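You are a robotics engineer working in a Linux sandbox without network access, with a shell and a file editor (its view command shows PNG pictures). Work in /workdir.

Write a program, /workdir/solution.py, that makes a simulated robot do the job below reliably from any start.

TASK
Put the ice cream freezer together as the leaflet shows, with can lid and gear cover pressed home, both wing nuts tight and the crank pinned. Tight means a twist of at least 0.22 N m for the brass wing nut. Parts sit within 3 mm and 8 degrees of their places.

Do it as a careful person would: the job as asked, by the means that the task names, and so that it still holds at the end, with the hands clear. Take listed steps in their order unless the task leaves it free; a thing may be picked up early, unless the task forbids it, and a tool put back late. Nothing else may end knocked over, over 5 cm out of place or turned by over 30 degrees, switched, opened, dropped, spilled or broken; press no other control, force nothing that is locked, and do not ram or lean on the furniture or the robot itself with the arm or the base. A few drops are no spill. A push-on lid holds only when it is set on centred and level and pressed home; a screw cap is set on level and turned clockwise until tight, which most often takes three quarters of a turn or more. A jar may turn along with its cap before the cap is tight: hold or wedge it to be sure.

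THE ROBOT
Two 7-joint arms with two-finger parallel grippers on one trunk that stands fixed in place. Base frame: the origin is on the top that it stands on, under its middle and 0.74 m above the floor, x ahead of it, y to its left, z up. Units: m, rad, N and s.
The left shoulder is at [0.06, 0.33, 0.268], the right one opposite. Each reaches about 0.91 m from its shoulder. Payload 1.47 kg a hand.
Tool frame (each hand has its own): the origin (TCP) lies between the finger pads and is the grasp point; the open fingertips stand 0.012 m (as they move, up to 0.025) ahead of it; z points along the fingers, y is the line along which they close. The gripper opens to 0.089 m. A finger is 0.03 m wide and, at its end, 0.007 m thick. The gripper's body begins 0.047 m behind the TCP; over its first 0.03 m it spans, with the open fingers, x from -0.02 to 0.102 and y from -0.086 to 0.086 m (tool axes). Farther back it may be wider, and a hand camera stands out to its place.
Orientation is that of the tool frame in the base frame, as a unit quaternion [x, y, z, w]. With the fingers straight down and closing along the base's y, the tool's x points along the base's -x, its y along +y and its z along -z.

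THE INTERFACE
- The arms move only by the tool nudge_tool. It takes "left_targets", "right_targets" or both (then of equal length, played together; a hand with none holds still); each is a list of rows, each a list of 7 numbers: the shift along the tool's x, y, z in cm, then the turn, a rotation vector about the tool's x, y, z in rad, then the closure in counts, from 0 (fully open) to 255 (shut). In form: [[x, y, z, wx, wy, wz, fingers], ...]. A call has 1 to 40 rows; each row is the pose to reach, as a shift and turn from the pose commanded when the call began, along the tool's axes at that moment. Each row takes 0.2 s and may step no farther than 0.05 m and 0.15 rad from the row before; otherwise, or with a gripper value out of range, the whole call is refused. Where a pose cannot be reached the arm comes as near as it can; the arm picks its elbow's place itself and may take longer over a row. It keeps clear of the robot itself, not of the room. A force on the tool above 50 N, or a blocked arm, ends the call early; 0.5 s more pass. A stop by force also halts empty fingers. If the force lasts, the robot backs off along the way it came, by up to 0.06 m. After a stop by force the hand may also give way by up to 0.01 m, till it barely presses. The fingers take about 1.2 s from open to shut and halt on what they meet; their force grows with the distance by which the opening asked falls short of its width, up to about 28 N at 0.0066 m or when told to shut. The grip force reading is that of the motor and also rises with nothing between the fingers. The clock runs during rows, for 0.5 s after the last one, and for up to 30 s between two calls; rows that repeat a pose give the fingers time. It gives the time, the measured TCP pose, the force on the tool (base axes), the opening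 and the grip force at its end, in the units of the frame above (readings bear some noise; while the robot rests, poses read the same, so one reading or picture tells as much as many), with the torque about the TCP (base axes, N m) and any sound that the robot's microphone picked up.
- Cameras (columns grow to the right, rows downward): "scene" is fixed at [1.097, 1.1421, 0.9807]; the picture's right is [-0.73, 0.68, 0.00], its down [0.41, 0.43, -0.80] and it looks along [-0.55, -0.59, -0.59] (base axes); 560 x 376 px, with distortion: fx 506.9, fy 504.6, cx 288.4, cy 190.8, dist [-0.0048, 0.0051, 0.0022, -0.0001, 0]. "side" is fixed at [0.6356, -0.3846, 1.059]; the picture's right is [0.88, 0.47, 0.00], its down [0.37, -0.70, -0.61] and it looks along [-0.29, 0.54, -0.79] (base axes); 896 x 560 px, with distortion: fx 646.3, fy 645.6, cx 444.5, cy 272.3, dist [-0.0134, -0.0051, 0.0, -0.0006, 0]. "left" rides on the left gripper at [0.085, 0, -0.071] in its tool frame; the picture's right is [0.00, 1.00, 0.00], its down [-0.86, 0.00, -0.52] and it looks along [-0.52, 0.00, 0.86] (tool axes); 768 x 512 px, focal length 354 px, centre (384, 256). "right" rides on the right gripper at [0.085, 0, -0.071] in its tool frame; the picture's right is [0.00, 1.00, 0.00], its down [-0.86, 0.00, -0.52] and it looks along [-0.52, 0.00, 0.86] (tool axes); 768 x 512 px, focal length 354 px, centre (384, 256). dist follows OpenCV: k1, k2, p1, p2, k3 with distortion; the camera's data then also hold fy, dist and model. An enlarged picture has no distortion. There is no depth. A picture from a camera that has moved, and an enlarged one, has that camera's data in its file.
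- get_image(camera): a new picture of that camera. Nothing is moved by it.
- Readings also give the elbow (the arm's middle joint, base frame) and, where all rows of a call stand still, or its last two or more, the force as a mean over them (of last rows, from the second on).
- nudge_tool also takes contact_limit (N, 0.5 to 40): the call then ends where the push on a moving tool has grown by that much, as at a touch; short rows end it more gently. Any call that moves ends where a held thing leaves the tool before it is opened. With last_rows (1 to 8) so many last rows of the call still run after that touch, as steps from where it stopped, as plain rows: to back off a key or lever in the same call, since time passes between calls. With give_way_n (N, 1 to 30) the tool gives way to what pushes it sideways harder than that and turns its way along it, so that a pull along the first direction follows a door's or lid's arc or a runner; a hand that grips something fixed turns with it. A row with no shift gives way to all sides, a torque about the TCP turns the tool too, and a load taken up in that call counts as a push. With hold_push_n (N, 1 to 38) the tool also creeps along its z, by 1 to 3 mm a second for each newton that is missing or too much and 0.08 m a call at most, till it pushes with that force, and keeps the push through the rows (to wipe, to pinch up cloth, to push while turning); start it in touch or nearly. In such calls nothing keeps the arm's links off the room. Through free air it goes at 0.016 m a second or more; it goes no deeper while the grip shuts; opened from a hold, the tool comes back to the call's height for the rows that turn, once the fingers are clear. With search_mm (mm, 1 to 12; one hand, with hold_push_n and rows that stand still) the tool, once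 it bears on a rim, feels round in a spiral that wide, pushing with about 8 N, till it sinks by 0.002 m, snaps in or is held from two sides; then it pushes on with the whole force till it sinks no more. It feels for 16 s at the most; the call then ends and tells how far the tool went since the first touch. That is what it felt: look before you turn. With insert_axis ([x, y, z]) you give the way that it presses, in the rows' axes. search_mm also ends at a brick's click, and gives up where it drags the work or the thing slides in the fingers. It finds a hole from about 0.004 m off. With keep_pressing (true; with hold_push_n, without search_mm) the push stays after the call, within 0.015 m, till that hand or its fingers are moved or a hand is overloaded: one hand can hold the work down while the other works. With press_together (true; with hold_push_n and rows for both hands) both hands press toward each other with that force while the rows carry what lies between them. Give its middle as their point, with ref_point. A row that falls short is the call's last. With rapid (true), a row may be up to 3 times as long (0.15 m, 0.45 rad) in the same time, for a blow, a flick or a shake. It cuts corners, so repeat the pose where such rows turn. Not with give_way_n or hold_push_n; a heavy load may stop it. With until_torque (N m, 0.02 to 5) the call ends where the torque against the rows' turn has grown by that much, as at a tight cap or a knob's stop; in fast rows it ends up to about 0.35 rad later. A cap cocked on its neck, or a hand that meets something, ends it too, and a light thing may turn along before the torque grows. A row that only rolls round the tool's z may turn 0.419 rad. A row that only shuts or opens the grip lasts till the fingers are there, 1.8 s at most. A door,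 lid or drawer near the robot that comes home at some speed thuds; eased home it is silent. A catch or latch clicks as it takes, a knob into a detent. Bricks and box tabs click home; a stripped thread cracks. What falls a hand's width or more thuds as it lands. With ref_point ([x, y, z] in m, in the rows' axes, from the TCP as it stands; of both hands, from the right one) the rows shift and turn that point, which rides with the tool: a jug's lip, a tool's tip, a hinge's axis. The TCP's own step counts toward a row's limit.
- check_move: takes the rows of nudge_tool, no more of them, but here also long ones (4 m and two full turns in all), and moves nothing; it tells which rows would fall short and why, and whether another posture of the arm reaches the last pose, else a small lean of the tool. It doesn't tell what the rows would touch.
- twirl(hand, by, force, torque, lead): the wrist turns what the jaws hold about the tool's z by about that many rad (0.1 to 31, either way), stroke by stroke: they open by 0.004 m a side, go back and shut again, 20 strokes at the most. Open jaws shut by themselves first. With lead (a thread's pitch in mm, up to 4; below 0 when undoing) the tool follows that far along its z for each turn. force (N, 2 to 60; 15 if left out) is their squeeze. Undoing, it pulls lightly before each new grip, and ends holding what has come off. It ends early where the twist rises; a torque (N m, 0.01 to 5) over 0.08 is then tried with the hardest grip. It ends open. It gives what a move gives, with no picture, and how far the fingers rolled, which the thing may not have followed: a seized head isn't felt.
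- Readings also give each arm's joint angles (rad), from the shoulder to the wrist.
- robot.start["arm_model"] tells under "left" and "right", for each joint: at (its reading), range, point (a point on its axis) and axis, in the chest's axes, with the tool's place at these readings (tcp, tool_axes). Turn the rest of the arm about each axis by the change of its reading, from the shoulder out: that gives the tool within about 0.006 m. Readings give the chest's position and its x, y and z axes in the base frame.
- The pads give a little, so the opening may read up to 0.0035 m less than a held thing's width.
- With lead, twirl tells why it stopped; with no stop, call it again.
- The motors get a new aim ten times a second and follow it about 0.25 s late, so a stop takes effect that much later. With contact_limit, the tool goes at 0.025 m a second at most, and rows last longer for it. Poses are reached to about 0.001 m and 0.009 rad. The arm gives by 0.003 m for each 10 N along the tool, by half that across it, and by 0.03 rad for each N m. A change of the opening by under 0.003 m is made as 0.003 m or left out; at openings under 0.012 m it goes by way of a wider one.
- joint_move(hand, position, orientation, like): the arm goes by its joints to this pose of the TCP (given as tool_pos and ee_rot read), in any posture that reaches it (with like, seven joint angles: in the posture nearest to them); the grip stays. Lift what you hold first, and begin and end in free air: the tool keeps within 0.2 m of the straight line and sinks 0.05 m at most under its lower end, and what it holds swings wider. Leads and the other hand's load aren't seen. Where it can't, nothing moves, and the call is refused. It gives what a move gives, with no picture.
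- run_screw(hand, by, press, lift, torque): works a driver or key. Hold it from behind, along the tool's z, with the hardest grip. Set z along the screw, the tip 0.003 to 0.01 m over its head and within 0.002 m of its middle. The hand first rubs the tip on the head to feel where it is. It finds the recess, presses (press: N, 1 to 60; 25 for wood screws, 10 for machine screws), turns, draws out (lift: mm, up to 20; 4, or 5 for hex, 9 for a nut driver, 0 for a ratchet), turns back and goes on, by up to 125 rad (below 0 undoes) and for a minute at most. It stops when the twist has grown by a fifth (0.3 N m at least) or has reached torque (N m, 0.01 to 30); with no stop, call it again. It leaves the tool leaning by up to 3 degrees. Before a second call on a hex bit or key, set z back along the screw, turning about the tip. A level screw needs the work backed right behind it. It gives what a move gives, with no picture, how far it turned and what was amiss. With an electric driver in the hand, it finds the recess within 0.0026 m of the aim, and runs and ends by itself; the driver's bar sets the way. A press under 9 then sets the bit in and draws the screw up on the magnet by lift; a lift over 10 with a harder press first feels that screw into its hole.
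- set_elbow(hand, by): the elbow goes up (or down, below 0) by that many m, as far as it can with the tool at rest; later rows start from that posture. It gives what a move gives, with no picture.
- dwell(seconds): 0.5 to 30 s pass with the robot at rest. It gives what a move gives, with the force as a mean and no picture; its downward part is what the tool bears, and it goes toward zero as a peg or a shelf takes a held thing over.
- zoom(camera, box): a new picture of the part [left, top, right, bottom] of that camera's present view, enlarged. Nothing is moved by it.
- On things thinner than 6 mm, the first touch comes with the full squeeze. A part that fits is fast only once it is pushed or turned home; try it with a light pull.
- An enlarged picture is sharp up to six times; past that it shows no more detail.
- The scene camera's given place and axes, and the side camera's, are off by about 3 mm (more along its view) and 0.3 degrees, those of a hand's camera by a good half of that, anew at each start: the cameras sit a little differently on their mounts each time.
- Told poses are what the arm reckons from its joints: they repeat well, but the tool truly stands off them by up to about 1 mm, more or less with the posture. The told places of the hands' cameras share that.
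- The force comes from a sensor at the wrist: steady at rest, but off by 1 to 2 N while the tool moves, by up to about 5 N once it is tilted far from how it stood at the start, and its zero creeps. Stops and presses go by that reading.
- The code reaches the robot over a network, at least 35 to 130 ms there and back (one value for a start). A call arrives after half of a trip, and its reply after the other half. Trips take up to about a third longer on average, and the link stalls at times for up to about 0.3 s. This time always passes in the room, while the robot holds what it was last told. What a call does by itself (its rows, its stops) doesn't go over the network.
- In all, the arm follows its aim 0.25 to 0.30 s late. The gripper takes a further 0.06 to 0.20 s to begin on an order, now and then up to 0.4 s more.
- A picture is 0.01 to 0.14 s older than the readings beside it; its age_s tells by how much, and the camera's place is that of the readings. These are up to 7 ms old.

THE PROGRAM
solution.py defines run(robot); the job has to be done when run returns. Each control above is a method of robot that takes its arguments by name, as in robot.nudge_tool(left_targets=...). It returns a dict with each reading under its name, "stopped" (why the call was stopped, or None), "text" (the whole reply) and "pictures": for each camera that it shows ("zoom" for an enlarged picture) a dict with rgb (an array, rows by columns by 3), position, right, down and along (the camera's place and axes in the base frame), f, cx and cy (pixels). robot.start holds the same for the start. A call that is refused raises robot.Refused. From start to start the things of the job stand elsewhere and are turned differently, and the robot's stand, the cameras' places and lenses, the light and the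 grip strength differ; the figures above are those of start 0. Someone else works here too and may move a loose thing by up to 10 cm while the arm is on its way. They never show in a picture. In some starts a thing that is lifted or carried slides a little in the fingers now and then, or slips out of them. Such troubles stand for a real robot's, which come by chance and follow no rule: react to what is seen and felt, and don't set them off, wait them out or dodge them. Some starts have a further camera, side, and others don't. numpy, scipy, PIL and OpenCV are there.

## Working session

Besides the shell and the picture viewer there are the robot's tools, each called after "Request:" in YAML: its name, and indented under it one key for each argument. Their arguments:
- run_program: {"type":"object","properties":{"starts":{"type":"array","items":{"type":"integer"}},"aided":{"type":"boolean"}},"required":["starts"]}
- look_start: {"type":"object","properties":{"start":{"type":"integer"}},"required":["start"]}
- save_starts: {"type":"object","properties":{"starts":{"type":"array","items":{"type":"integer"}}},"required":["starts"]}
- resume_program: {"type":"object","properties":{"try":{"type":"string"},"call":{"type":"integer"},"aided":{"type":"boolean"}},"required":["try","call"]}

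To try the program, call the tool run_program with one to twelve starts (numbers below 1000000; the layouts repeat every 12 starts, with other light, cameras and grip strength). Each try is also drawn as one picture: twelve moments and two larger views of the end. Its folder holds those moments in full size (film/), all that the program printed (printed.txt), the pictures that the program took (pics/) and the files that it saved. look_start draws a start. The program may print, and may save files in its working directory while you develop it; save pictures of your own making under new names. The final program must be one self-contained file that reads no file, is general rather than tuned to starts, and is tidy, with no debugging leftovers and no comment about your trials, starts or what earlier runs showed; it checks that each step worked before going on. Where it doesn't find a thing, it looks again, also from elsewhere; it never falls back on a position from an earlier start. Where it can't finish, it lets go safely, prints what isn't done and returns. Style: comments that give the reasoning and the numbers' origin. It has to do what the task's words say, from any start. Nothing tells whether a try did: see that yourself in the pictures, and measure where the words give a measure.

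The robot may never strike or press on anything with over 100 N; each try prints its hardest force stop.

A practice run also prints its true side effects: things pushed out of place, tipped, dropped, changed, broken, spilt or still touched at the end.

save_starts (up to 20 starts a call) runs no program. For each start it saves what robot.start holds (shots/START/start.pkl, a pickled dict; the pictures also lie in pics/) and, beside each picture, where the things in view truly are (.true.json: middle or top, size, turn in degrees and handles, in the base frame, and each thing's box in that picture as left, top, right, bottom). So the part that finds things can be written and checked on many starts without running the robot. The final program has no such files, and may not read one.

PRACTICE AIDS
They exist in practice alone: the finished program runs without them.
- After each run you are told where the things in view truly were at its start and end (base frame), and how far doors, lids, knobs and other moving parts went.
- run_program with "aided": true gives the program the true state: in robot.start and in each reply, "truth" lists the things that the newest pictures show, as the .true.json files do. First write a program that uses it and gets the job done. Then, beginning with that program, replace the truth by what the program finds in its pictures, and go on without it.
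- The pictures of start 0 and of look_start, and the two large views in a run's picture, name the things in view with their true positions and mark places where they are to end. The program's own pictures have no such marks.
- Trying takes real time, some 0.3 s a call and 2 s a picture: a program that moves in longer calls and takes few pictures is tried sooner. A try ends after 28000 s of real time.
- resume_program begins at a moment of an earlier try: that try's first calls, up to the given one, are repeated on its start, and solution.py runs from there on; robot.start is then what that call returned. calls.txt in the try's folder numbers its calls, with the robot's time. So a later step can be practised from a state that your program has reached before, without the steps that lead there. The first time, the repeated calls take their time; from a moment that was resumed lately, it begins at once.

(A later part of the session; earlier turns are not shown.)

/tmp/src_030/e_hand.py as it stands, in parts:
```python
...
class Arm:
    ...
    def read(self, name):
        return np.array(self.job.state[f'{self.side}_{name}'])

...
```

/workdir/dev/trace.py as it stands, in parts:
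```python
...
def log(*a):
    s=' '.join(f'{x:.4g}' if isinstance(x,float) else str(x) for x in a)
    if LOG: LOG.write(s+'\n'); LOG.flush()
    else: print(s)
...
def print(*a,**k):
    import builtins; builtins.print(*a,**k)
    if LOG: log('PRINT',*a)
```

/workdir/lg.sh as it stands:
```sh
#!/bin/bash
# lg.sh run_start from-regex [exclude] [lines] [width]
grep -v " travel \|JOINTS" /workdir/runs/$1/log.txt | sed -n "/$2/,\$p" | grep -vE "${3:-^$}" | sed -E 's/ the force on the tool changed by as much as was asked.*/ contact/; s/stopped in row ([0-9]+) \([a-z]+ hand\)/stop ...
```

```bash
cd /workdir && ./lg.sh 031_start37 "INSTALL crank" "^$" 70 190; echo; ./lg.sh 031_start47 "INSTALL dasher" "fit#" 14 170
```

```text
#### INSTALL crank
PLAN crank cost 9.8 left grip 13 stop [405. 583. 10.] 3.1s
697 t=1250.0 jaws l [286.9 297.4 323.7] F [0.1 -0.3 -0.1] Mz 0. w=38.9 
 fit#144 locate crank n=1 q=[0.58] d= [-0.11 -0.79 0.37] r= [0.38 -0.15 0.05]
 fit#145 locate crank n=1 q=[0.63] d= [-0.4 0.04 1.5] r= [1.39 0.04 -0.35]
702 t=1255.9 fetch l [335.4 573.9 64.7] F [-0.1 -0.7 0.1] Mz 0. w=38.9 
 fit#146 locate crank n=1 q=[0.55] d= [-0.17 0.15 0.56] r= [0.01 0.02 -0.08]
 fit#147 locate crank n=1 q=[0.62] d= [-0.33 0.75 0.94] r= [0.12 0.23 -0.41]
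705 t=1259.8 fetch l [339.6 562.1 32.6] F [0.2 -0.8 0.6] Mz -0.01 w=38.9 cl6 
706 t=1261.3 jaws l [339.6 562.4 32.8] F [0.2 -0.2 0.2] Mz -0.01 w=23.5 
707 t=1262.9 lift l [338.7 562.1 72.7] F [0.1 -0.5 -0.9] Mz -0.01 w=23.5 
 fit#148 inspect crank n=1 q=[0.51] d= [0.08 0.33 0.19] r= [-0.2 -0.17 -0.02]
 fit#149 inspect crank n=1 q=[0.54] d= [-0.06 0.25 0.75] r= [-0.31 -0.48 -0.19]
 fit#150 inspect crank n=1 q=[0.37] d= [0.38 -0.16 0.44] r= [3.89 0.88 -2.63]
 fit#151 inspect crank n=1 q=[0.3] d= [-1.72 0.04 0.39] r= [1.96 6.4 -1.22]
 fit#152 inspect crank n=1 q=[0.26] d= [-1.88 0.21 0.85] r= [0.54 -1.19 0.31]
 fit#153 inspect crank n=1 q=[0.34] d= [-1.51 -0.2 1.04] r= [2.83 14.29 -1.9]
 fit#154 inspect crank n=1 q=[0.24] d= [-1.37 0.16 0.26] r= [0.28 -10.75 0.54]
 fit#155 inspect crank n=1 q=[0.18] d= [-2.09 -0.01 0.72] r= [1.24 21.13 -1.13]
 fit#156 inspect crank n=1 q=[0.2] d= [0.3 0.09 -1.41] r= [-0.17 -19.19 1.85]
 fit#157 inspect crank n=1 q=[0.04] d= [2.21 0.04 3.76] r= [0.66 10.76 -0.79]
717 t=1282.4 lay l [380. 499. 63.8] F [0. 0.9 -1.7] Mz 0.12 w=23.5 
718 t=1284.7 lay l [380.5 499.7 58.3] F [-0.3 0.8 0.] Mz 0.13 w=23.5 cl3 stop8: contact
719 t=1285.9 jaws l [380.5 499.7 58.3] F [0. 0.8 -0.7] Mz 0.11 w=39.2 
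720 t=1287.3 release l [395.3 488.4 66.9] F [0. 0.4 -0.9] Mz 0.08 w=39.2 
721 t=1288.4 release l [431.4 461.2 88.2] F [-0.1 1. -0.7] Mz 0.14 w=39.2 
 fit#158 locate crank n=1 q=[0.57] d= [1.9 0.61 -0.01] r= [0.3 0.03 2.78]
 fit#159 locate crank n=1 q=[0.61] d= [2.18 0.46 0.12] r= [0.66 0.51 2.88]
PLAN crank cost 6.0 left grip 1 stop False 0.3s
724 t=1291.0 jaws l [431.1 461.7 88.1] F [0. 1.1 -0.8] Mz 0.15 w=39.2 
 fit#160 locate crank n=1 q=[0.78] d= [-0.51 -0.76 0.07] r= [-0.34 -0.1 0.04]
729 t=1298.3 fetch l [415.2 604.4 64.4] F [0.2 -0.8 0.] Mz -0.03 w=39.2 
 fit#161 locate crank n=1 q=[0.74] d= [0.05 0.53 0.4] r= [-0.33 -0.03 0.04]
732 t=1302.0 fetch l [409.4 594.2 31.6] F [0.1 -0.5 0.] Mz -0.02 w=39.2 cl6 
733 t=1303.5 jaws l [409.3 594.1 31.6] F [-0.1 -0.2 0.4] Mz -0.02 w=24.1 
734 t=1304.9 lift l [409.7 594.8 71.9] F [-0.1 -0.5 -1.1] Mz -0.02 w=24.1 
 fit#162 inspect crank n=1 q=[0.81] d= [-1.15 -0.14 0.54] r= [-0.07 -0.03 -0.29]
 fit#163 inspect crank n=1 q=[0.81] d= [-1.37 -0.17 0.78] r= [-0.05 -0.06 -0.31]
PRINT the crank is not where it was; trying again
741 t=1319.7 recover l [195.6 510.3 252.5] F [0.7 -0.4 0.6] Mz -0.11 w=0.0 cl15 
745 t=1331.1 jaws l [165.6 423.4 409.4] F [-0.1 0.1 1.2] Mz -0.05 w=88.8 
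 fit#164 examine frame n=2 q=[0.65 0.64] d= [-0.18 0.58 -0.14] r= [0.23 0.11 -0.36]
 fit#165 examine crank n=2 q=[0.1 0.09] d= [-6.86 0.54 -0.26] r= [-0.01 0.05 -2.49]
 fit#166 examine crank n=2 q=[0.1 0.14] d= [2.54 0.34 3.1] r= [-14.26 -15.47 13.3]
 fit#167 examine crank n=2 q=[0.06 0.1] d= [-5.24 -3.93 0.09] r= [0.1 -0.01 -1.81]
 fit#168 examine crank n=2 q=[0.09 0.09] d= [4.17 0.52 -0.25] r= [4.43 -0.81 6.66]
 detect crank 2 (0,) [array([79., 612., 12.])] 0.7s
 detect crank 2 [array([80., 611., 13.])] 0.7s
 fit#169 examine crank n=2 q=[0.45 0.62] d= [1.68 -0.52 0.11] r= [-0.05 0.3 0.67]
 fit#170 examine crank n=2 q=[0.46 0.61] d= [-0.02 0.04 0.02] r= [0.01 0.2 -0.03]
PLAN crank cost 14.5 left grip 22 stop [51. 571. 13.] 26.8s
767 t=1386.2 jaws l [101.4 647.4 152.2] F [-0.1 -0.4 -0.7] Mz -0.01 w=22.4 
 fit#171 locate crank n=1 q=[0.57] d= [-0.43 -0.65 -0.09] r= [0.32 0.08 0.37]
 fit#172 locate crank n=1 q=[0.59] d= [-0.43 -0.6 0.02] r= [0.45 -0.19 0.39]
771 t=1389.9 fetch l [106.7 625.3 62.1] F [-0.5 -1.2 -0.8] Mz -0.01 w=22.4 
 fit#173 locate crank n=1 q=[0.59] d= [-0.23 -0.08 0.37] r= [-0.11 -0.23 -0.14]
 fit#174 locate crank n=1 q=[0.65] d= [-0.18 -0.16 -0.45] r= [-1.02 -0.73 -0.24]
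774 t=1393.8 fetch l [103.7 626. 27.7] F [-0.3 -0.3 -0.1] Mz 0.01 w=22.4 cl6 
775 t=1395.2 jaws l [103.6 626. 27.7] F [-0.5 -0.3 0.] Mz 0. w=8.1 
776 t=1396.8 lift l [103.9 625.9 68.8] F [-0.2 -0.3 -1.1] Mz 0. w=8.1 
 fit#175 inspect crank n=1 q=[0.64] d= [-0.06 -0.02 0.32] r= [-0.32 -0.09 -0.34]
 fit#176 inspect crank n=1 q=[0.66] d= [-0.11 0. 0.39] r= [-0.27 -0.1 -0.36]
 fit#177 inspect crank n=1 q=[0.68] d= [-0.07 0. 0.1] r= [0.05 0.07 0.04]
 fit#178 inspect crank n=1 q=[0.67] d= [-0.39 -0.08 0.44] r= [0.24 0.02 0.18]
783 t=1408.5 lay l [52.1 613.6 33.7] F [0.2 -0.4 -1.] Mz 0.01 w=8.1 
784 t=1410.7 lay l [52.2 614.2 27.7] F [-0.1 -0.1 0.1] Mz 0. w=8.1 cl3 stop8: contact
785 t=1411.7 jaws l [52.2 614.2 27.7] F [-0.1 -0.4 0.2] Mz 0.01 w=22.4 
786 t=1413.4 release l [51.7 615. 48.] F [0.1 -0.5 0.1] Mz 0. w=22.4 
787 t=1414.4 release l [48.2 616.6 97.7] F [0. -0.6 0.1] Mz 0. w=22.4 
 fit#179 locate crank n=1 q=[0.57] d= [0.24 -0.53 -0.19] r= [0.18 -0.06 -0.75]

#### INSTALL dasher
PLAN dasher cost 4.1 right grip 0 stop False 3.7s
80 t=161.4 jaws r [459.3 -559.8 456.2] F [-0.6 0.1 -0.5] Mz 0. w=28.3 
85 t=169.2 fetch r [457.4 -16.8 49.5] F [-0.6 -0.1 -0.1] Mz -0.09 w=28.3 
88 t=172.8 fetch r [455.2 15.1 36.9] F [-0.5 0.2 -0.2] Mz -0.07 w=28.3 cl6 
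89 t=174.2 jaws r [455.1 15.3 37.1] F [-0.1 0.6 0.9] Mz -0.07 w=8.7 
90 t=175.8 lift r [454.6 15. 76.5] F [-0.5 0. -1.5] Mz -0.11 w=8.7 
97 t=192.7 sight r [318.7 187.1 436.] F [-0.5 -0.3 -1.6] Mz -0.01 w=8.7 
100 t=195.8 sight r [239.2 147.6 475.9] F [-0.8 -0.1 -1.9] Mz -0.01 w=8.7 
103 t=198.9 sight r [278.5 227.3 436.7] F [-0.7 -0.1 -1.4] Mz -0.01 w=8.7 
104 t=200.4 insert r [279.7 226.2 389.1] F [-0.3 -0.1 -1.6] Mz -0.01 w=8.7 
106 t=202.8 insert r [279.2 226.2 381.4] F [-0.5 -0.1 -1.6] Mz -0.01 w=8.7 
107 t=206.8 insert r [278.4 226.2 366.5] F [-1.6 -0.5 -0.6] Mz -0.02 w=8.7 cl5 stop17: contact
108 t=208.6 insert r [278.5 226.3 366.4] F [-1.4 -0.5 -1.2] Mz -0.05 w=8.7 cl5 stop5: contact
```

```bash
cd /workdir && grep -n "PRINT\|INSTALL\|RESULT\|heard" runs/031_start46/log.txt | cut -c1-200 | head -50
```

```text
49:#### INSTALL can
86:RESULT can in tub [ 0.4  0.3 24.1] [ 0.1 -0.1 30.1] t=154 wall 311 cpu 54 mem 296
87:#### INSTALL dasher
128:RESULT dasher in can [-1.   0.7  4. ] [  -0.1    0.  -119.8] t=224 wall 406 cpu 62 mem 296
129:#### INSTALL lid
161:152 t=279.9 press l [291.7 216.  207.4] F [-11.8   5.7  36.8] M [0.16 0.56 0.03] w=28.1 {'hold_push_n': 38} heard: snap
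167:RESULT lid in can [ -0.7   0.3 146.5] [-0.1  0.  30.2] t=288 wall 494 cpu 67 mem 319
168:#### INSTALL frame
207:RESULT frame in tub [ -0.5   0.1 200.4] [ 0.   0.2 -0.3] t=346 wall 565 cpu 71 mem 319
208:#### INSTALL nut 1
311:PRINT the nut 1 is not where it was; trying again
379:RESULT nut 1 in tub [-107.1    0.5  210.9] [   0.     0.5 -175.3] t=644 wall 1042 cpu 92 mem 319
380:#### INSTALL nut 2
389:PRINT the nut 2 is not where it was; trying again
412:PRINT the left arm finds no free way; trying again
413:PRINT the left arm finds no free way; trying again
414:PRINT the left arm finds no free way; trying again
415:PRINT the left arm finds no free way; trying again
416:PRINT the left arm finds no free way; trying again
417:PRINT the left arm finds no free way; trying again
418:PRINT the left arm finds no free way; trying again
419:PRINT the left arm finds no free way; trying again
420:PRINT the left arm finds no free way; trying again
421:PRINT the left arm finds no free way; trying again
422:PRINT the left arm finds no free way; trying again
423:PRINT the nut 2 cannot be fitted; not fitted: nut 2, gear, cover, crank, pin
424:PRINT the left arm finds no free way
```

```bash
cd /workdir && sed -n '380,413p' runs/031_start46/log.txt | sed -E 's/ +/ /g' | cut -c1-200; echo; sed -n '300,330p' runs/031_start46/log.txt | sed -E 's/ +/ /g' | cut -c1-170; echo; tail -32 runs/031_start37/log.txt | head -22| sed -E 's/ +/ /g' | cut -c1-170
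```

```text
#### INSTALL nut 2
PLAN nut 2 cost 10.3 left grip 32 stop [436. 298. 0.] 3.5s
366 t=650.5 travel r [ 537.9 -120.6 385. ] F [-0.3 -0.1 0.1] M [ 0.01 -0.03 -0.02] w=56.2 
367 t=653.3 travel r [ 459.2 -559.6 455.9] F [-0.1 -0.1 0.3] M [ 0. 0.01 -0.01] w=56.2 
368 t=654.7 jaws l [288.7 758.7 376. ] F [-0.7 0.5 0.2] M [-0.06 -0.1 0. ] w=60.1 
369 t=657.0 travel l [514.1 481.3 308. ] F [-0.8 0.6 0. ] M [-0.06 -0.06 -0.01] w=60.1 
370 t=659.3 travel l [465.5 225.3 58.5] F [-0.5 0.5 -0.8] M [ 0.07 0.05 -0.03] w=60.1 
 fit#96 locate nut n=1 q=[0.] d= [ 2.33 -0.09 -0.05] r= [ 0.03 -0.02 -0.01]
 fit#97 locate nut n=1 q=[0.] d= [ 2.13 0.16 -0.14] r= [2.55 0.87 0.82]
PRINT the nut 2 is not where it was; trying again
373 t=663.4 recover l [482.2 183.9 82.3] F [-0.6 0.7 -0.7] M [ 0.05 0.04 -0.05] w=60.1 {'contact_limit': 15} 
374 t=666.0 travel l [462.1 269.9 265.1] F [-0.5 0.6 -0.5] M [-0.04 -0.01 -0.01] w=60.1 
375 t=668.2 jaws l [461.1 270.4 264.8] F [-0.4 0.4 -0.8] M [0. 0.03 0. ] w=88.9 
377 t=670.2 travel l [365. 270.5 279.4] F [-0.4 0.3 -0.3] M [-0.02 -0.04 -0.02] w=88.9 
 detect nut 2 2 (0,) [array([428., 363., 9.]), array([429., 364., 9.])] 0.9s
379 t=673.2 travel l [465.3 374.1 101.4] F [-0.8 0.2 -0.4] M [-0.02 -0.05 0.01] w=88.9 
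382 t=675.7 travel l [464.2 335.5 97.9] F [-0.6 0.1 -0.2] M [ 0. -0.04 -0.04] w=88.9 
 detect nut 2 2 [] 3.3s
 fit#98 examine nut n=2 q=[0.19 0.15] d= [-0.88 2.59 -0.46] r= [-0.04 0.05 8.04]
 fit#99 examine nut n=2 q=[0.52 0.64] d= [-0.6 1.68 -1.61] r= [25.67 19.59 13.73]
PLAN nut 2 cost 16.3 left grip 13 stop [410. 366. 9.] 14.9s
385 t=697.1 jaws l [464.5 334.9 97.9] F [-0.6 0.2 -0.3] M [ 0. -0.02 -0.02] w=60.1 
386 t=702.8 travel l [420.9 400.5 144.8] F [-1. 0.2 0.6] M [ 0.04 -0.11 0.1 ] w=60.1 
387 t=703.9 travel l [421.2 400.7 85.1] F [-1.1 -0.1 0.5] M [ 0.06 -0.13 0.11] w=60.1 
 fit#100 locate nut n=1 q=[0.67] d= [-0.04 0.28 0.16] r= [0.22 0.11 0.04]
390 t=706.2 fetch l [424.6 382.7 55.7] F [-1.1 -0.1 0.5] M [ 0.06 -0.13 0.12] w=60.1 
 fit#101 locate nut n=1 q=[0.74] d= [-0.31 0.09 -0.16] r= [ 0.11 0.09 -0.18]
393 t=710.0 fetch l [428.1 363.7 27.7] F [-1.2 0.4 0.3] M [-0.02 -0.14 0.11] w=60.1 {'contact_limit': 6} 
394 t=712.0 jaws l [427.9 364.1 27.7] F [-1.2 0.2 0.4] M [ 0.01 -0.15 0.1 ] w=48.0 
395 t=713.4 lift l [427.7 364. 67.5] F [-0.9 0.5 0.2] M [-0.02 -0.11 0.09] w=48.0 
 fit#102 inspect nut n=1 q=[0.85] d= [-0.41 0.01 0.07] r= [-0.47 0.28 -0.05]
 fit#103 inspect nut n=1 q=[0.85] d= [-0.89 0. 0.46] r= [-0.46 0.23 0.27]
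PRINT the left arm finds no free way; trying again
PRINT the left arm finds no free way; trying again

 fit#66 screw nut n=1 q=[0.6] d= [-0.14 1.59 -0.87] r= [-0.02 -0.08 0.38]
301 t=528.3 screw l [181.1 222.4 237.4] F [-0.3 0.2 0.1] M [-0.03 -0.04 0.01] w=56.2 
302 t=530.0 jaws l [181.1 222.3 237.7] F [-0.6 0. 0.5] M [-0.01 -0.07 0. ] w=16.8 
303 t=538.0 stroke l [177.9 224.2 237.2] F [-3.8 3.9 4.2] M [0.08 0.14 0.04] w=16.8 {'hold_push_n': 3, 'until_torque': 0.1} 
304 t=539.8 jaws l [177.9 224.2 237.2] F [-0.5 0.4 0.1] M [-0.05 -0.06 0. ] w=56.2 
 fit#67 screw nut n=1 q=[0.58] d= [-0.06 1.4 -0.41] r= [-0.07 0.06 -0.39]
307 t=544.5 screw l [181.6 223.8 236.3] F [-0.7 0.6 0.1] M [-0.1 -0.09 0. ] w=56.2 
308 t=546.2 jaws l [181.3 223.1 236.3] F [-2.1 -2.6 0.1] M [-0.14 -0.04 0. ] w=16.8 
309 t=554.6 stroke l [175.5 227.5 235.9] F [-6.8 4.8 4.8] M [0.12 0.04 0.04] w=16.8 {'hold_push_n': 3, 'until_torque': 0.1} 
310 t=556.4 jaws l [175.5 227.5 235.8] F [-0.6 0.6 0.1] M [-0.09 -0.08 0. ] w=56.2 
 fit#68 screw nut n=1 q=[0.24] d= [-0.16 0.75 -0.95] r= [-0.01 -0.02 -8. ]
PRINT the nut 1 is not where it was; trying again
313 t=560.4 recover l [177.4 226.1 285.2] F [-0.6 0.6 0.1] M [-0.08 -0.07 0. ] w=56.2 {'contact_limit': 15} 
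314 t=562.4 travel l [266.1 326. 438.6] F [-0.4 0.9 0.2] M [-0.13 -0.06 0.02] w=56.2 
315 t=563.8 jaws l [266.1 325.9 438.6] F [-0.9 0.5 0.2] M [-0.07 -0.13 0.01] w=88.9 
318 t=567.2 travel l [198.7 305.4 464.4] F [-0.8 0.7 0. ] M [-0.1 -0.07 0.05] w=88.9 
319 t=569.3 travel l [335.7 386.2 409.6] F [-0.7 0.2 0.2] M [ 0.01 -0.06 0.1 ] w=88.9 
 fit#69 examine frame n=2 q=[0.47 0.58] d= [-0.4 4.13 0.06] r= [ 0.05 -0.13 -2.83]
322 t=572.9 travel l [181.1 206.8 319.4] F [-0.6 0.4 0. ] M [-0.05 -0.07 -0.01] w=88.9 
325 t=575.5 travel l [183.1 247.4 319. ] F [-0.6 -0.2 0.3] M [ 0.03 -0.06 0.02] w=88.9 
 fit#70 examine nut n=2 q=[0.24 0.22] d= [-0.75 0.68 0.22] r= [ 0.17 -0.06 7.73]
 fit#71 examine nut n=2 q=[0.28 0.28] d= [-0.9 0.56 1.35] r= [-0.09 2.33 8.78]
 fit#72 examine nut n=2 q=[0.37 0.14] d= [-3.61 -1.01 -0.38] r= [-0.1 0.08 22.13]
 fit#73 examine nut n=2 q=[0.63 0.62] d= [-0.96 0.68 -7.08] r= [-0.87 -0.09 23.22]
 fit#74 examine nut n=2 q=[0.63 0.53] d= [-0.85 0.71 0.63] r= [-0.21 -0.09 -6.8 ]
 fit#75 examine nut n=2 q=[0.19 0.14] d= [-3.48 0.65 -0.19] r= [ 0.05 0.08 -3.05]
 fit#76 examine nut n=2 q=[0.62 0.62] d= [-0.92 0.68 -7.12] r= [-0.78 -0.3 -6.74]
 fit#77 examine nut n=2 q=[0.22 0.22] d= [-0.89 0.59 0.26] r= [ 0. -0.08 0.58]
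 fit#78 examine nut n=2 q=[0.33 0.29] d= [-1.28 0.51 1.4 ] r= [ 0.5 -1.19 -14.28]
 fit#79 examine nut n=2 q=[0.09 0.18] d= [-3.99 1.55 0.04] r= [-0.02 -0.04 2.16]
 fit#80 examine nut n=2 q=[0.29 0.3 ] d= [-1.28 0.6 -6.57] r= [ -0.13 -1.17 -15.41]

836 t=1509.1 travel l [ 81.1 611.5 154. ] F [ 0.1 -0.5 -0.6] M [ 0.08 0.04 -0.02] w=88.8 
839 t=1512.0 travel l [132.1 641.8 140.8] F [ 0.1 -1. -1.1] M [ 0.09 0.12 -0.07] w=88.8 
 detect crank 2 [array([100., 584., 13.])] 0.6s
 fit#196 examine crank n=2 q=[0.56 0.46] d= [1.25 0.82 0.05] r= [ 0.26 -0.08 0.74]
 fit#197 examine crank n=2 q=[0.58 0.46] d= [ 1.53 0.65 -0.72] r= [-0.21 -1.41 0.84]
 fit#198 examine crank n=2 q=[0.56 0.47] d= [ 0.01 0.03 -0.08] r= [ 0.13 0.04 -0.03]
 fit#199 examine crank n=2 q=[0.59 0.46] d= [ 0.06 0.03 -0.23] r= [0.45 0.08 0.08]
PLAN crank cost 11.9 left grip 10 stop [ 79. 621. 10.] 5.2s
842 t=1521.5 jaws l [132.1 641.7 141.6] F [ 0.2 -0.7 -0.7] M [ 0.09 0.11 -0.06] w=39.2 
PRINT the left arm finds no free way; trying again
PLAN crank cost 13.0 left grip 13 stop [ 79. 621. 10.] 5.0s
843 t=1536.7 jaws l [132.1 641.7 141.6] F [ 0.1 -0.7 -0.5] M [ 0.1 0.09 -0.06] w=39.2 
844 t=1540.6 travel l [127.4 645. 97.7] F [ 0.2 -0.4 -0.4] M [ 0.07 0.07 -0.02] w=38.9 
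 JOINTS [-1.616 -0.049 0.401 2.485 -0.258 1.021 -0.614] asked [-1.778 -0.051 0.563 2.486 -0.248 1.016 -0.621]
845 t=1541.4 travel l [127.5 645. 97.7] F [ 0.1 -0.4 -0.4] M [ 0.08 0.06 -0.02] w=39.2 
 JOINTS [-1.616 -0.047 0.403 2.485 -0.258 1.021 -0.613] asked [-1.778 -0.051 0.563 2.486 -0.248 1.016 -0.621]
 fit#200 locate crank n=1 q=[0.59] d= [-1.42 -0.81 0.23] r= [-0.04 0.01 0.41]
 fit#201 locate crank n=1 q=[0.59] d= [-2.05 -1.37 -0.38] r= [-0.53 -0.43 0.58]
848 t=1543.9 fetch l [114.3 637.6 64.7] F [ 0.4 -0.8 -0.7] M [ 0.12 0.12 -0.04] w=39.2 
 fit#202 locate crank n=1 q=[0.61] d= [-0.11 0.05 -0.01] r= [-0.31 -0.03 0.01]
851 t=1547.7 fetch l [102.6 630.6 31.6] F [ 0.3 -0.7 -0.4] M [ 0.12 0.09 -0.04] w=38.9 {'contact_limit': 6} 
852 t=1549.1 jaws l [102.6 630.7 31.8] F [ 0.1 -0.6 -0.4] M [ 0.12 0.08 -0.02] w=23.5 
```

```bash
cd /workdir && cat dev/fake.py dev/feas.py; ls runs/031_start46/ck_* runs/031_start37/ck_*; sed -n '208,312p' runs/031_start46/log.txt | grep -E "stroke|screw nut|jaws.*w=1" | sed -E 's/ +/ /g; s/\{.hold.*\}//' | cut -c1-130
```

```text
import pickle
class Fake:
    class Refused(Exception): pass
    def __init__(s,n):
        s.start=pickle.load(open(f'/workdir/shots/{n}/start.pkl','rb')); s.st=dict(s.start); s.ch={k:Chain(s.start,k) for k in('left','right')}; s.t=0; s.calls=0
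        s.aim={k:s.ch[k].pose(np.array(s.st[k+'_joint angles'])) for k in s.ch}
        for k in s.ch: s.set(k,np.array(s.st[k+'_joint angles']))
        s.start=dict(s.st)
    def set(s,h,q):
        T=s.ch[h].pose(q); s.st=dict(s.st); s.st[h+'_joint angles']=q; s.st[h+'_tool_pos']=T[:3,3]; s.st[h+'_ee_rot']=Rotation.from_matrix(T[:3,:3]).as_quat(); s.st['time_s']=s.t; s.st['stopped']=None; s.st['text']=''; s.calls+=1
    def joint_move(s,hand,position,orientation,like):
        s.t+=.8+1.1*np.abs(np.array(like)-s.st[hand+'_joint angles']).max(); s.set(hand,np.array(like)); s.aim[hand]=s.ch[hand].pose(np.array(like)); return s.st
    def nudge_tool(s,**k):
        for h in s.ch:
            rows=k.get(h+'_targets')
            if not rows: continue
            q=np.array(s.st[h+'_joint angles'])
            for r in rows:
                T=s.aim[h]@move(*np.array(r[:3])/100)@turn(r[3:6]); Q,ok=s.ch[h].solve(T,q[None],10); q=Q[0]; s.t+=.2
                if not ok[0]: print('FAKE: row not reached',h,q)
            s.aim[h]=T; s.t+=.5; s.set(h,q); s.st[h+'_width']=float(np.interp(rows[-1][6],(0,64,128,169,201,255),(OPEN,.0668,.0439,.03,.0187,0)))
        return s.st
    def get_image(s,camera): s.t+=2; return {'text':'','pictures':{camera:s.start['pictures'][camera]}}
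    def zoom(s,camera,box): s.t+=2; return {'text':'','pictures':{'zoom':s.start['pictures'][camera]}}
    def dwell(s,seconds): s.t+=seconds; return s.st
import sys,os
os.chdir('/tmp'); __name__='offline'
exec(open('/workdir/solution.py').read()); exec(open('/workdir/dev/fake.py').read())
def rest(job):
    for a in job.arms: job.robot.set(a.side,a.rest)
    job.state=job.robot.st
def setup(n):
    job=Job(Fake(n)); job.places={k:ortho(T) for k,T in LAYOUTS[n%12].items()}; job.take_stock()
    T=job.places['crank']; job.places['crank']=T@turn(EY*-2.5*DEG)@at(by=3) if T[2,0]<0 else T
    old=job.places['tub']; job.places['tub']=_tub_move(job); job.shifted=(norm(job.places['tub'][:3,3]-old[:3,3])*1e3,rotvec(job.places['tub']@inv(old))[2]/DEG)
    job.choose_rests(); job.take_stock(); rest(job)
    return job
def seat_it(job,name): job.places[name]=job.places[PARTS[name].base]@PARTS[name].seats[0]; job.assembly.append(name)
def feasible(job,name):
    t=time.time()
    for swing in (0,-70,90):
        job.choose_rests(swing*DEG); rest(job); P=Planner(job,name); r=_plan(P)
        if r: break
    sb=best([(P._once(P.seat,a,g)) for a in job.arms for g in P.part.grips if g.final])
    if sb is None: return f'| {name} NO SEAT '
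    if r is None: return f'| {name} NO TAKE '
    c,take,stop=r
    return f'| {name} {take.arm.side[0]}{P.part.grips.index(take.grip)} d{P.depth} {c:.0f} ({take.cost:.0f}/{sb.arm.side[0]}{sb.cost:.0f}) '+(f'sw{swing} ' if swing else '')+('%.0fs '%(time.time()-t) if time.time()-t>8 else '')
if sys.argv[0].endswith('feas.py'):
  for n in map(int,sys.argv[1:]):
    job=setup(n); out='%d: tub %.0f %.0f '%(n,*job.shifted)
    for name in ORDER:
        out+=feasible(job,name); seat_it(job,name)
    print(out,flush=True)
runs/031_start37/ck_0041_can.pkl
runs/031_start37/ck_0078_dasher.pkl
runs/031_start37/ck_0110_lid.pkl
runs/031_start37/ck_0134_lid.pkl
runs/031_start37/ck_0176_frame.pkl
runs/031_start37/ck_0186_frame.pkl
runs/031_start37/ck_0234_nut1.pkl
runs/031_start37/ck_0258_nut1.pkl
runs/031_start37/ck_0272_nut1.pkl
runs/031_start37/ck_0279_nut1.pkl
runs/031_start37/ck_0286_nut1.pkl
runs/031_start37/ck_0326_nut1.pkl
runs/031_start37/ck_0461_nut2.pkl
runs/031_start37/ck_0495_nut2.pkl
runs/031_start37/ck_0619_gear.pkl
runs/031_start37/ck_0662_cover.pkl
runs/031_start37/ck_0696_crank.pkl
runs/031_start37/ck_0723_crank.pkl
runs/031_start37/ck_0741_crank.pkl
runs/031_start37/ck_0789_crank.pkl
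runs/031_start37/ck_0790_crank.pkl
runs/031_start37/ck_0816_crank.pkl
runs/031_start37/ck_0830_crank.pkl
runs/031_start37/ck_0842_crank.pkl
runs/031_start37/ck_survey.pkl
runs/031_start46/ck_0041_can.pkl
runs/031_start46/ck_0079_dasher.pkl
runs/031_start46/ck_0118_lid.pkl
runs/031_start46/ck_0158_frame.pkl
runs/031_start46/ck_0199_nut1.pkl
runs/031_start46/ck_0220_nut1.pkl
runs/031_start46/ck_0313_nut1.pkl
runs/031_start46/ck_0365_nut2.pkl
runs/031_start46/ck_0373_nut2.pkl
runs/031_start46/ck_survey.pkl
229 t=396.9 jaws l [429.6 461.6 26.6] F [-0.1 0.1 0.4] M [-0.02 -0.02 -0.01] w=17.9 
249 t=431.0 stroke l [182.5 217. 243. ] F [-2.2 1.1 3.4] M [-0.05 -0.08 0.03] w=16.8  
 fit#58 screw nut n=1 q=[0.72] d= [ 0.35 -0.31 1.39] r= [-0.08 -0.13 21.22]
254 t=438.9 jaws l [182.6 217.1 244.7] F [-1.3 1.1 0.1] M [-0.01 -0.05 0.01] w=16.8 
255 t=441.3 stroke l [181.9 216.9 244.5] F [-0.9 1.2 3. ] M [0.03 0. 0.03] w=16.8  
 fit#59 screw nut n=1 q=[0.72] d= [ 0.07 -0.21 -0.62] r= [-0.16 -0.07 0.02]
260 t=449.1 jaws l [182.4 216.9 243.4] F [-0.5 1.5 0.1] M [-0.03 0.02 0.01] w=16.8 
261 t=451.9 stroke l [181.6 216.8 242.9] F [-1. 1.2 3.5] M [ 0.03 -0.01 0.04] w=16.8  
 fit#60 screw nut n=1 q=[0.76] d= [-0.07 -0.1 -0.38] r= [-0.09 -0.03 0.11]
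266 t=459.7 jaws l [182.3 216.6 242.9] F [0. 1.1 0.3] M [-0.03 -0.01 0.02] w=16.8 
267 t=462.1 stroke l [181. 217.1 242.4] F [-2.1 0.8 3.5] M [-0.04 -0.07 0.03] w=16.8  
 fit#61 screw nut n=1 q=[0.71] d= [-0.02 0.57 -0.75] r= [-0.11 -0.05 -0.03]
272 t=469.9 jaws l [182.6 217.6 242.1] F [-0.1 2.2 0.3] M [-0.05 -0.01 0.01] w=16.8 
273 t=472.3 stroke l [180.8 217.7 241.4] F [-4.1 3.1 4.4] M [-0.05 -0.02 0.03] w=16.8  
 fit#62 screw nut n=1 q=[0.75] d= [-0.16 0.39 0.17] r= [-0.06 -0.04 -0.09]
278 t=480.8 jaws l [182.5 217.8 240.7] F [0.4 2.7 0.3] M [ 0.02 -0.01 0.01] w=16.8 
279 t=483.6 stroke l [180.5 218.7 240.4] F [-1. 1.9 3.2] M [-0.06 -0.01 0.04] w=16.8  
 fit#63 screw nut n=1 q=[0.71] d= [ 0.04 1.12 -0.3 ] r= [-0.08 0.05 0.63]
284 t=491.3 jaws l [181.8 218.6 240.2] F [-1.6 0.6 0. ] M [-0.07 -0.02 0. ] w=16.8 
285 t=494.2 stroke l [180.3 220. 239.8] F [-2.5 1.4 3.4] M [-0.01 -0.07 0.02] w=16.8  
 fit#64 screw nut n=1 q=[0.7] d= [-0.2 1.1 -0.45] r= [-0.03 0.06 0.15]
290 t=502.1 jaws l [182. 220.1 239.2] F [-0.4 0.4 0.1] M [ 0.01 0. -0.01] w=16.8 
291 t=505.8 stroke l [179.5 221.3 238.8] F [-1.5 1.9 3.4] M [ 0.02 -0.02 0.03] w=16.8  
 fit#65 screw nut n=1 q=[0.69] d= [-0.14 1.32 -0.19] r= [-0.08 0.04 0.22]
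296 t=513.7 jaws l [181.5 221.1 238.4] F [-1.3 -0.2 0.6] M [-0.13 0.01 0.01] w=16.8 
297 t=521.8 stroke l [179.1 222.9 238. ] F [-3.4 -1.3 2.8] M [-0.03 -0.04 0.02] w=16.8  
 fit#66 screw nut n=1 q=[0.6] d= [-0.14 1.59 -0.87] r= [-0.02 -0.08 0.38]
302 t=530.0 jaws l [181.1 222.3 237.7] F [-0.6 0. 0.5] M [-0.01 -0.07 0. ] w=16.8 
303 t=538.0 stroke l [177.9 224.2 237.2] F [-3.8 3.9 4.2] M [0.08 0.14 0.04] w=16.8  
 fit#67 screw nut n=1 q=[0.58] d= [-0.06 1.4 -0.41] r= [-0.07 0.06 -0.39]
308 t=546.2 jaws l [181.3 223.1 236.3] F [-2.1 -2.6 0.1] M [-0.14 -0.04 0. ] w=16.8 
309 t=554.6 stroke l [175.5 227.5 235.9] F [-6.8 4.8 4.8] M [0.12 0.04 0.04] w=16.8  
 fit#68 screw nut n=1 q=[0.24] d= [-0.16 0.75 -0.95] r= [-0.01 -0.02 -8. ]
```

```bash
cd /workdir && ./lg.sh 031_start37 "^787 " "inspect|release|jaws|fetch" 60 170
```

```text
 fit#179 locate crank n=1 q=[0.57] d= [0.24 -0.53 -0.19] r= [0.18 -0.06 -0.75]
 fit#180 locate crank n=1 q=[0.57] d= [0.32 -0.58 -0.07] r= [-0.09 -0.65 -0.7]
PLAN crank cost 10.4 left grip 10 stop [37. 620. 10.] 3.5s
PRINT the left arm finds no free way; trying again
PLAN crank cost 12.3 left grip 13 stop [43. 641. 10.] 3.9s
 fit#181 locate crank n=1 q=[0.54] d= [-1.67 -0.29 -0.03] r= [-0.29 0.22 0.61]
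 fit#182 locate crank n=1 q=[0.55] d= [-2.54 -0.47 -0.7] r= [-0.5 0.57 0.86]
 fit#183 locate crank n=1 q=[0.53] d= [-0.1 -0.06 0.13] r= [0.06 0.18 0.03]
 fit#184 locate crank n=1 q=[0.52] d= [-0.73 -0.12 -0.24] r= [-0.04 0.29 0.39]
800 t=1451.5 lift l [103.7 651.1 71.5] F [0. -0.4 -1.6] Mz -0.02 w=23.5 
810 t=1467.1 lay l [126.1 615. 61.6] F [0.7 -0.9 -1.] Mz -0.16 w=23.5 
811 t=1469.6 lay l [126.2 614.2 55.8] F [0.8 -1. -0.9] Mz -0.17 w=23.5 cl3 stop10: contact
 fit#189 locate crank n=1 q=[0.57] d= [-0.22 -0.17 0.27] r= [-0.07 0.42 0.5]
 fit#190 locate crank n=1 q=[0.59] d= [-0.16 -0.1 0.43] r= [-0.75 0.73 0.2]
PLAN crank cost 4.3 left grip 0 stop False 0.2s
 fit#191 locate crank n=1 q=[0.56] d= [-0.36 -0.13 -0.06] r= [-0.18 -0.28 -0.97]
 fit#192 locate crank n=1 q=[0.6] d= [-0.75 0.07 -0.15] r= [-0.52 -1.25 -1.07]
 fit#193 locate crank n=1 q=[0.61] d= [-0.39 -0.13 -0.11] r= [0.11 -0.34 0.41]
827 t=1489.1 lift l [32.5 646. 71.5] F [0. -0.1 -0.5] Mz -0.01 w=24.1 
PRINT the crank is not where it was; trying again
830 t=1496.5 recover l [126.9 585.1 176.8] F [-0.2 -0.2 0.4] Mz 0. w=0.0 cl15 
 detect crank 2 (0,) [array([99., 583., 12.])] 0.8s
 detect crank 2 [array([100., 584., 13.])] 0.6s
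 fit#196 examine crank n=2 q=[0.56 0.46] d= [1.25 0.82 0.05] r= [0.26 -0.08 0.74]
 fit#197 examine crank n=2 q=[0.58 0.46] d= [1.53 0.65 -0.72] r= [-0.21 -1.41 0.84]
 fit#198 examine crank n=2 q=[0.56 0.47] d= [0.01 0.03 -0.08] r= [0.13 0.04 -0.03]
 fit#199 examine crank n=2 q=[0.59 0.46] d= [0.06 0.03 -0.23] r= [0.45 0.08 0.08]
PLAN crank cost 11.9 left grip 10 stop [79. 621. 10.] 5.2s
PRINT the left arm finds no free way; trying again
PLAN crank cost 13.0 left grip 13 stop [79. 621. 10.] 5.0s
 fit#200 locate crank n=1 q=[0.59] d= [-1.42 -0.81 0.23] r= [-0.04 0.01 0.41]
 fit#201 locate crank n=1 q=[0.59] d= [-2.05 -1.37 -0.38] r= [-0.53 -0.43 0.58]
 fit#202 locate crank n=1 q=[0.61] d= [-0.11 0.05 -0.01] r= [-0.31 -0.03 0.01]
853 t=1550.7 lift l [103.2 630.1 72.1] F [0.2 -0.9 -1.5] Mz -0.05 w=23.5 
PRINT the left arm finds no free way; trying again
PRINT the left arm finds no free way; trying again
PRINT the left arm finds no free way; trying again
PRINT the left arm finds no free way; trying again
PRINT the left arm finds no free way; trying again
PRINT the crank cannot be fitted; not fitted: crank, pin
PRINT the left arm finds no free way
```

```bash
cd /workdir && ./lg.sh 031_start40 "INSTALL crank" "release|jaws l.*w=[3-8]|jaws r.*w=[3-8]|fetch|examine|locate" 75 150; for s in 36 37 40 41 42 43 44 45 46 47; do echo "$s: $(grep -E 'PRINT.*not where|heard.*thud' runs/031_start$s/log.txt | sed -E 's/PRINT the //; s/ is not where.*//; s/.*heard/heard/' | tr '\n' ',')"; done
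```

```text
#### INSTALL crank
PLAN crank cost 9.9 left grip 13 stop [497. 421. 10.] 4.4s
800 t=1473.9 jaws l [294. 526.1 32.2] F [0.5 -0.2 0.] Mz -0.09 w=23.7 
801 t=1475.6 lift l [293.7 526.2 71.4] F [0.8 0.1 -0.6] Mz -0.06 w=0.0 stop5: the held thing left the tool; the commanded pose is now the measured one
PRINT the crank is not where it was; trying again
802 t=1478.2 recover l [294.3 544.6 117.9] F [0.9 0. -0.6] Mz -0.07 w=0.0 cl15 
 detect crank 2 (0,) [array([333., 498., 12.])] 0.8s
 detect crank 2 [array([332., 498., 13.])] 0.7s
PLAN crank cost 10.2 left grip 11 stop [481. 437. 10.] 4.5s
822 t=1508.8 jaws l [296.5 533.8 31.7] F [0.7 -0.2 -0.2] Mz -0.07 w=23.7 
823 t=1510.6 lift l [295.9 534.3 71.9] F [0.4 0.2 -1.5] Mz -0.06 w=23.7 
 fit#245 inspect crank n=1 q=[0.57] d= [0.07 0.13 -0.01] r= [-0.16 0.15 0.26]
 fit#246 inspect crank n=1 q=[0.66] d= [0.97 0.08 -0.83] r= [0.09 0.1 0.51]
 fit#247 inspect crank n=1 q=[0.63] d= [0.17 -0.05 -0.13] r= [-0.52 0.39 0.06]
 fit#248 inspect crank n=1 q=[0.66] d= [0.5 -0.15 -0.53] r= [-0.48 0.5 0.17]
841 t=1536.6 lay l [455.1 354.5 64.7] F [0.3 0.4 -0.9] Mz 0.05 w=23.7 
842 t=1538.6 lay l [455.4 353.8 61.4] F [0.2 0.1 0.6] Mz 0.03 w=23.7 cl3 stop7: contact
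PLAN crank cost 5.4 left grip 0 stop False 0.3s
857 t=1560.6 jaws l [486.3 446.5 31.4] F [0.6 0.1 0.1] Mz -0.05 w=24.0 
858 t=1562.2 lift l [486.3 446.7 71.3] F [0.7 0.2 -1.5] Mz -0.05 w=24.0 
 fit#255 inspect crank n=1 q=[0.57] d= [0.1 0.31 -0.08] r= [-0.53 -0.53 -0.63]
 fit#256 inspect crank n=1 q=[0.62] d= [-1.29 0.42 1.23] r= [-0.31 -1.27 -0.48]
PRINT the crank is not where it was; trying again
863 t=1572.5 recover l [338.2 488.6 186.1] F [0.7 0.2 -0.6] Mz -0.08 w=0.0 cl15 
 detect crank 2 (0,) [array([321., 480., 12.])] 0.8s
 detect crank 2 [array([321., 479., 12.])] 0.6s
PLAN crank cost 8.1 left grip 4 stop [358. 500. 10.] 4.3s
883 t=1602.2 jaws l [366.8 499.5 31.9] F [1.1 0.2 -0.4] Mz -0.08 w=23.1 
884 t=1603.8 lift l [366.5 500.1 71.9] F [0.8 0.1 -1.3] Mz -0.09 w=23.1 
 fit#263 inspect crank n=1 q=[0.61] d= [-0.15 -0.31 -0.04] r= [-0.16 -0.06 0.25]
 fit#264 inspect crank n=1 q=[0.59] d= [0.02 -0.28 -0.13] r= [-0.15 -0.33 0.21]
 fit#265 inspect crank n=1 q=[0.69] d= [0.14 -0.03 -0.15] r= [-0.08 -0.5 -0.19]
 fit#266 inspect crank n=1 q=[0.68] d= [0.46 0.01 -0.39] r= [0.02 -0.76 -0.09]
890 t=1617.5 lay l [274.8 473.5 66.8] F [1. 0.2 -1.1] Mz -0.1 w=23.1 
891 t=1619.9 lay l [274.8 473.9 61.] F [0.6 0.1 0.] Mz -0.11 w=23.7 cl3 stop9: contact
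PLAN crank cost 3.4 left grip 1 stop False 0.3s
905 t=1637.3 jaws l [367.5 505.9 32.2] F [0.2 0. 0.] Mz -0.02 w=24.0 
906 t=1638.9 lift l [367.1 505.8 72.7] F [0.7 0.1 -1.2] Mz -0.02 w=24.0 
 fit#270 inspect crank n=1 q=[0.71] d= [-0.01 -0.12 0.3] r= [0.03 -0.1 -0.16]
 fit#271 inspect crank n=1 q=[0.64] d= [0.26 -0.02 -0.4] r= [-0.27 0.86 -0.02]
PRINT the crank is not where it was; trying again
909 t=1643.7 recover l [350.6 513.4 131.2] F [0.7 0.1 -0.4] Mz -0.04 w=0.0 cl15 
 detect crank 2 (0,) [array([297., 474., 35.])] 0.7s
 detect crank 2 [array([297., 474., 36.])] 0.6s
PLAN crank cost 6.3 left grip 1 stop [339. 474. 10.] 3.1s
929 t=1673.3 jaws l [347.5 490.8 31.7] F [0.6 0.3 -0.2] Mz -0.02 w=24.0 
930 t=1674.9 lift l [348.3 490.1 72.3] F [1. 0.5 -1.6] Mz -0.01 w=24.0 
 fit#278 inspect crank n=1 q=[0.69] d= [-0.07 0.04 -0.71] r= [0.15 0.4 0.04]
 fit#279 inspect crank n=1 q=[0.72] d= [0.11 0.08 -0.93] r= [0.16 0.44 0.07]
 fit#280 inspect crank n=1 q=[0.63] d= [0.13 0.05 -0.2] r= [-0. 0.05 0.07]
 fit#281 inspect crank n=1 q=[0.6] d= [0.34 -0.28 -0.45] r= [-0.06 0.09 -0.13]
939 t=1682.8 lay l [348.8 475. 36.4] F [0.7 0.2 -1.1] Mz 0. w=24.0 
940 t=1684.8 lay l [349.2 474.9 31.8] F [0.6 0.1 0.2] Mz 0. w=24.0 cl3 stop7: contact
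PLAN crank cost 4.0 left grip 3 stop False 0.3s
954 t=1699.6 jaws l [359.7 475.4 29.] F [0.6 0.7 0.] Mz 0.02 w=24.0 
955 t=1701.0 lift l [359.4 475.1 69.1] F [0.5 0.4 -1.] Mz 0.03 w=24.0 
 fit#285 inspect crank n=1 q=[0.56] d= [-0.73 0.08 0.46] r= [0.23 0.46 0.07]
 fit#286 inspect crank n=1 q=[0.56] d= [-0.81 0.05 0.56] r= [0.21 0.43 0.05]
965 t=1714.9 sight l [241.7 386.8 243.6] F [1.1 0.3 -1.3] Mz -0.13 w=24.0 
968 t=1717.6 sight l [305.2 386.9 243.4] F [1. 0.1 -0.5] Mz -0.11 w=0.0 heard: thud | stop5: the held thing left the tool; the commanded pose is now t
PRINT the crank is not where it was; trying again
969 t=1720.2 recover l [299.8 422.1 278.6] F [1. 0.3 -0.4] Mz -0.12 w=0.0 cl15 
 detect crank 2 (0,) [array([356., 411., 13.])] 0.6s
 detect crank 2 [array([356., 411., 13.])] 0.6s
PLAN crank cost 16.1 left grip 21 stop [336. 365. 13.] 21.7s
993 t=1771.6 jaws l [401.7 480.5 134.6] F [0.9 0.4 -0.2] Mz -0.09 w=23.1 
1002 t=1782.2 lift l [384.3 415.4 72.7] F [1.1 0.2 -1.4] Mz -0.1 w=8.1 
 fit#297 inspect crank n=1 q=[0.66] d= [-0.33 0.28 0.02] r= [-0.04 -0.76 -0.26]
 fit#298 inspect crank n=1 q=[0.63] d= [-0.36 0.28 0.1] r= [0.11 -0.88 -0.19]
 fit#299 inspect crank n=1 q=[0.34] d= [-0.25 -0.62 0.18] r= [-0.09 -0.47 0.16]
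 fit#300 inspect crank n=1 q=[0.6] d= [2.33 -0.4 -2.27] r= [-0.36 -5.44 0.7]
1009 t=1790.2 lay l [372.8 387.8 34.2] F [-0.1 -0.1 4.4] Mz 0.03 w=8.1 
1010 t=1791.5 lay l [372.7 387.8 34.] F [0.2 0.3 -0.2] Mz 0.01 w=8.1 cl3 stop3: contact
1011 t=1792.7 jaws l [372.8 387.9 33.8] F [0.8 0.4 -0.2] Mz 0. w=21.9 
PLAN crank cost 13.0 left grip 4 stop [390. 432. 10.] 3.5s
36: pin,pin,
37: frame,nut 1,heard: thud, thud | stopped in row 19 (left hand): the held thing left the tool; the commanded pose is now the measured one,crank,crank,
40: crank,crank,crank,heard: thud | stopped in row 5 (left hand): the held thing left the tool; the commanded pose is now the measured one,crank,
41: 
42: dasher,
43: 
44: can,dasher,
45: 
46: nut 1,nut 2,
47: 
```

```bash
cd /workdir && python3 - <<'E'
import re,glob
for f in sorted(glob.glob('runs/03[01]_start*/log.txt')):
    out=[];last=None;name=None
    L=open(f).read().split('\n'); grp=[]
    for l in L+['']:
        m=re.match(r'\s+fit#(\d+) inspect (\w+) n=1 q=\[(.*?)\] d= \[(.*?)\] r= \[(.*?)\]',l)
        if m: grp.append((float(m[3])-(0 if not grp else .03 if len(grp)==1 else .15),m[2],m[1],[float(x) for x in m[4].split()],[float(x) for x in m[5].split()],len(grp)))
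        else:
            if grp:
                b=max(grp)
                if b[1]!='dasher' and (b[0]<.4 or max(map(abs,b[3]))>1.8 or max(map(abs,b[4]))>3): out.append(f'{b[1]}#{b[2]} q{b[0]:.2f} d{[round(x,1) for x in b[3]]} r{[round(x) for x in b[4]]} k{b[5]}'.replace(', ',','))
            grp=[]
        if 'not where' in l: out.append('LOST '+l.split()[2])
    print(f[5:16],'; '.join(out))
E
```

```text
030_start24 LOST can; LOST can; LOST can; LOST dasher
030_start25 
030_start26 LOST nut
030_start27 LOST nut
030_start28 
030_start29 
030_start30 
030_start31 
030_start32 can#12 q0.92 d[-0.2,0.2,2.7] r[0,1,0] k1; LOST can; LOST can; LOST can; LOST can; LOST can; LOST can; LOST can; LOST can; LOST can; LOST can
030_start33 
030_start34 
030_start35 can#15 q0.70 d[-0.2,0.0,2.8] r[0,0,0] k1; LOST can; LOST dasher; LOST can; LOST can; LOST can; LOST dasher
031_start36 crank#141 q0.79 d[-2.3,0.1,1.2] r[0,4,0] k1; crank#146 q0.70 d[2.2,0.0,-2.2] r[0,1,0] k1; LOST pin; LOST pin
031_start37 LOST frame; LOST nut; nut#83 q0.58 d[-0.2,-0.1,-0.1] r[0,0,4] k0; crank#150 q0.37 d[0.4,-0.2,0.4] r[4,1,-3] k0; LOST crank; LOST crank
031_start40 nut#204 q0.65 d[0.0,-0.1,-0.2] r[0,0,4] k0; LOST crank; LOST crank; LOST crank; LOST crank; crank#300 q0.57 d[2.3,-0.4,-2.3] r[0,-5,1] k1; pin#328 q0.81 d[1.6,-0.3,-2.1] r[0,-2,0] k1; pin#333 q0.73 d[-1.8,-0.1,-2.7] r[0,1,0] k1
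031_start41 crank#127 q0.78 d[2.6,0.0,-2.6] r[0,0,0] k1
031_start42 LOST dasher
031_start43 
031_start44 LOST can; LOST dasher
031_start45 can#9 q0.84 d[0.2,0.1,5.5] r[0,0,0] k1
031_start46 LOST nut; LOST nut
031_start47 
```

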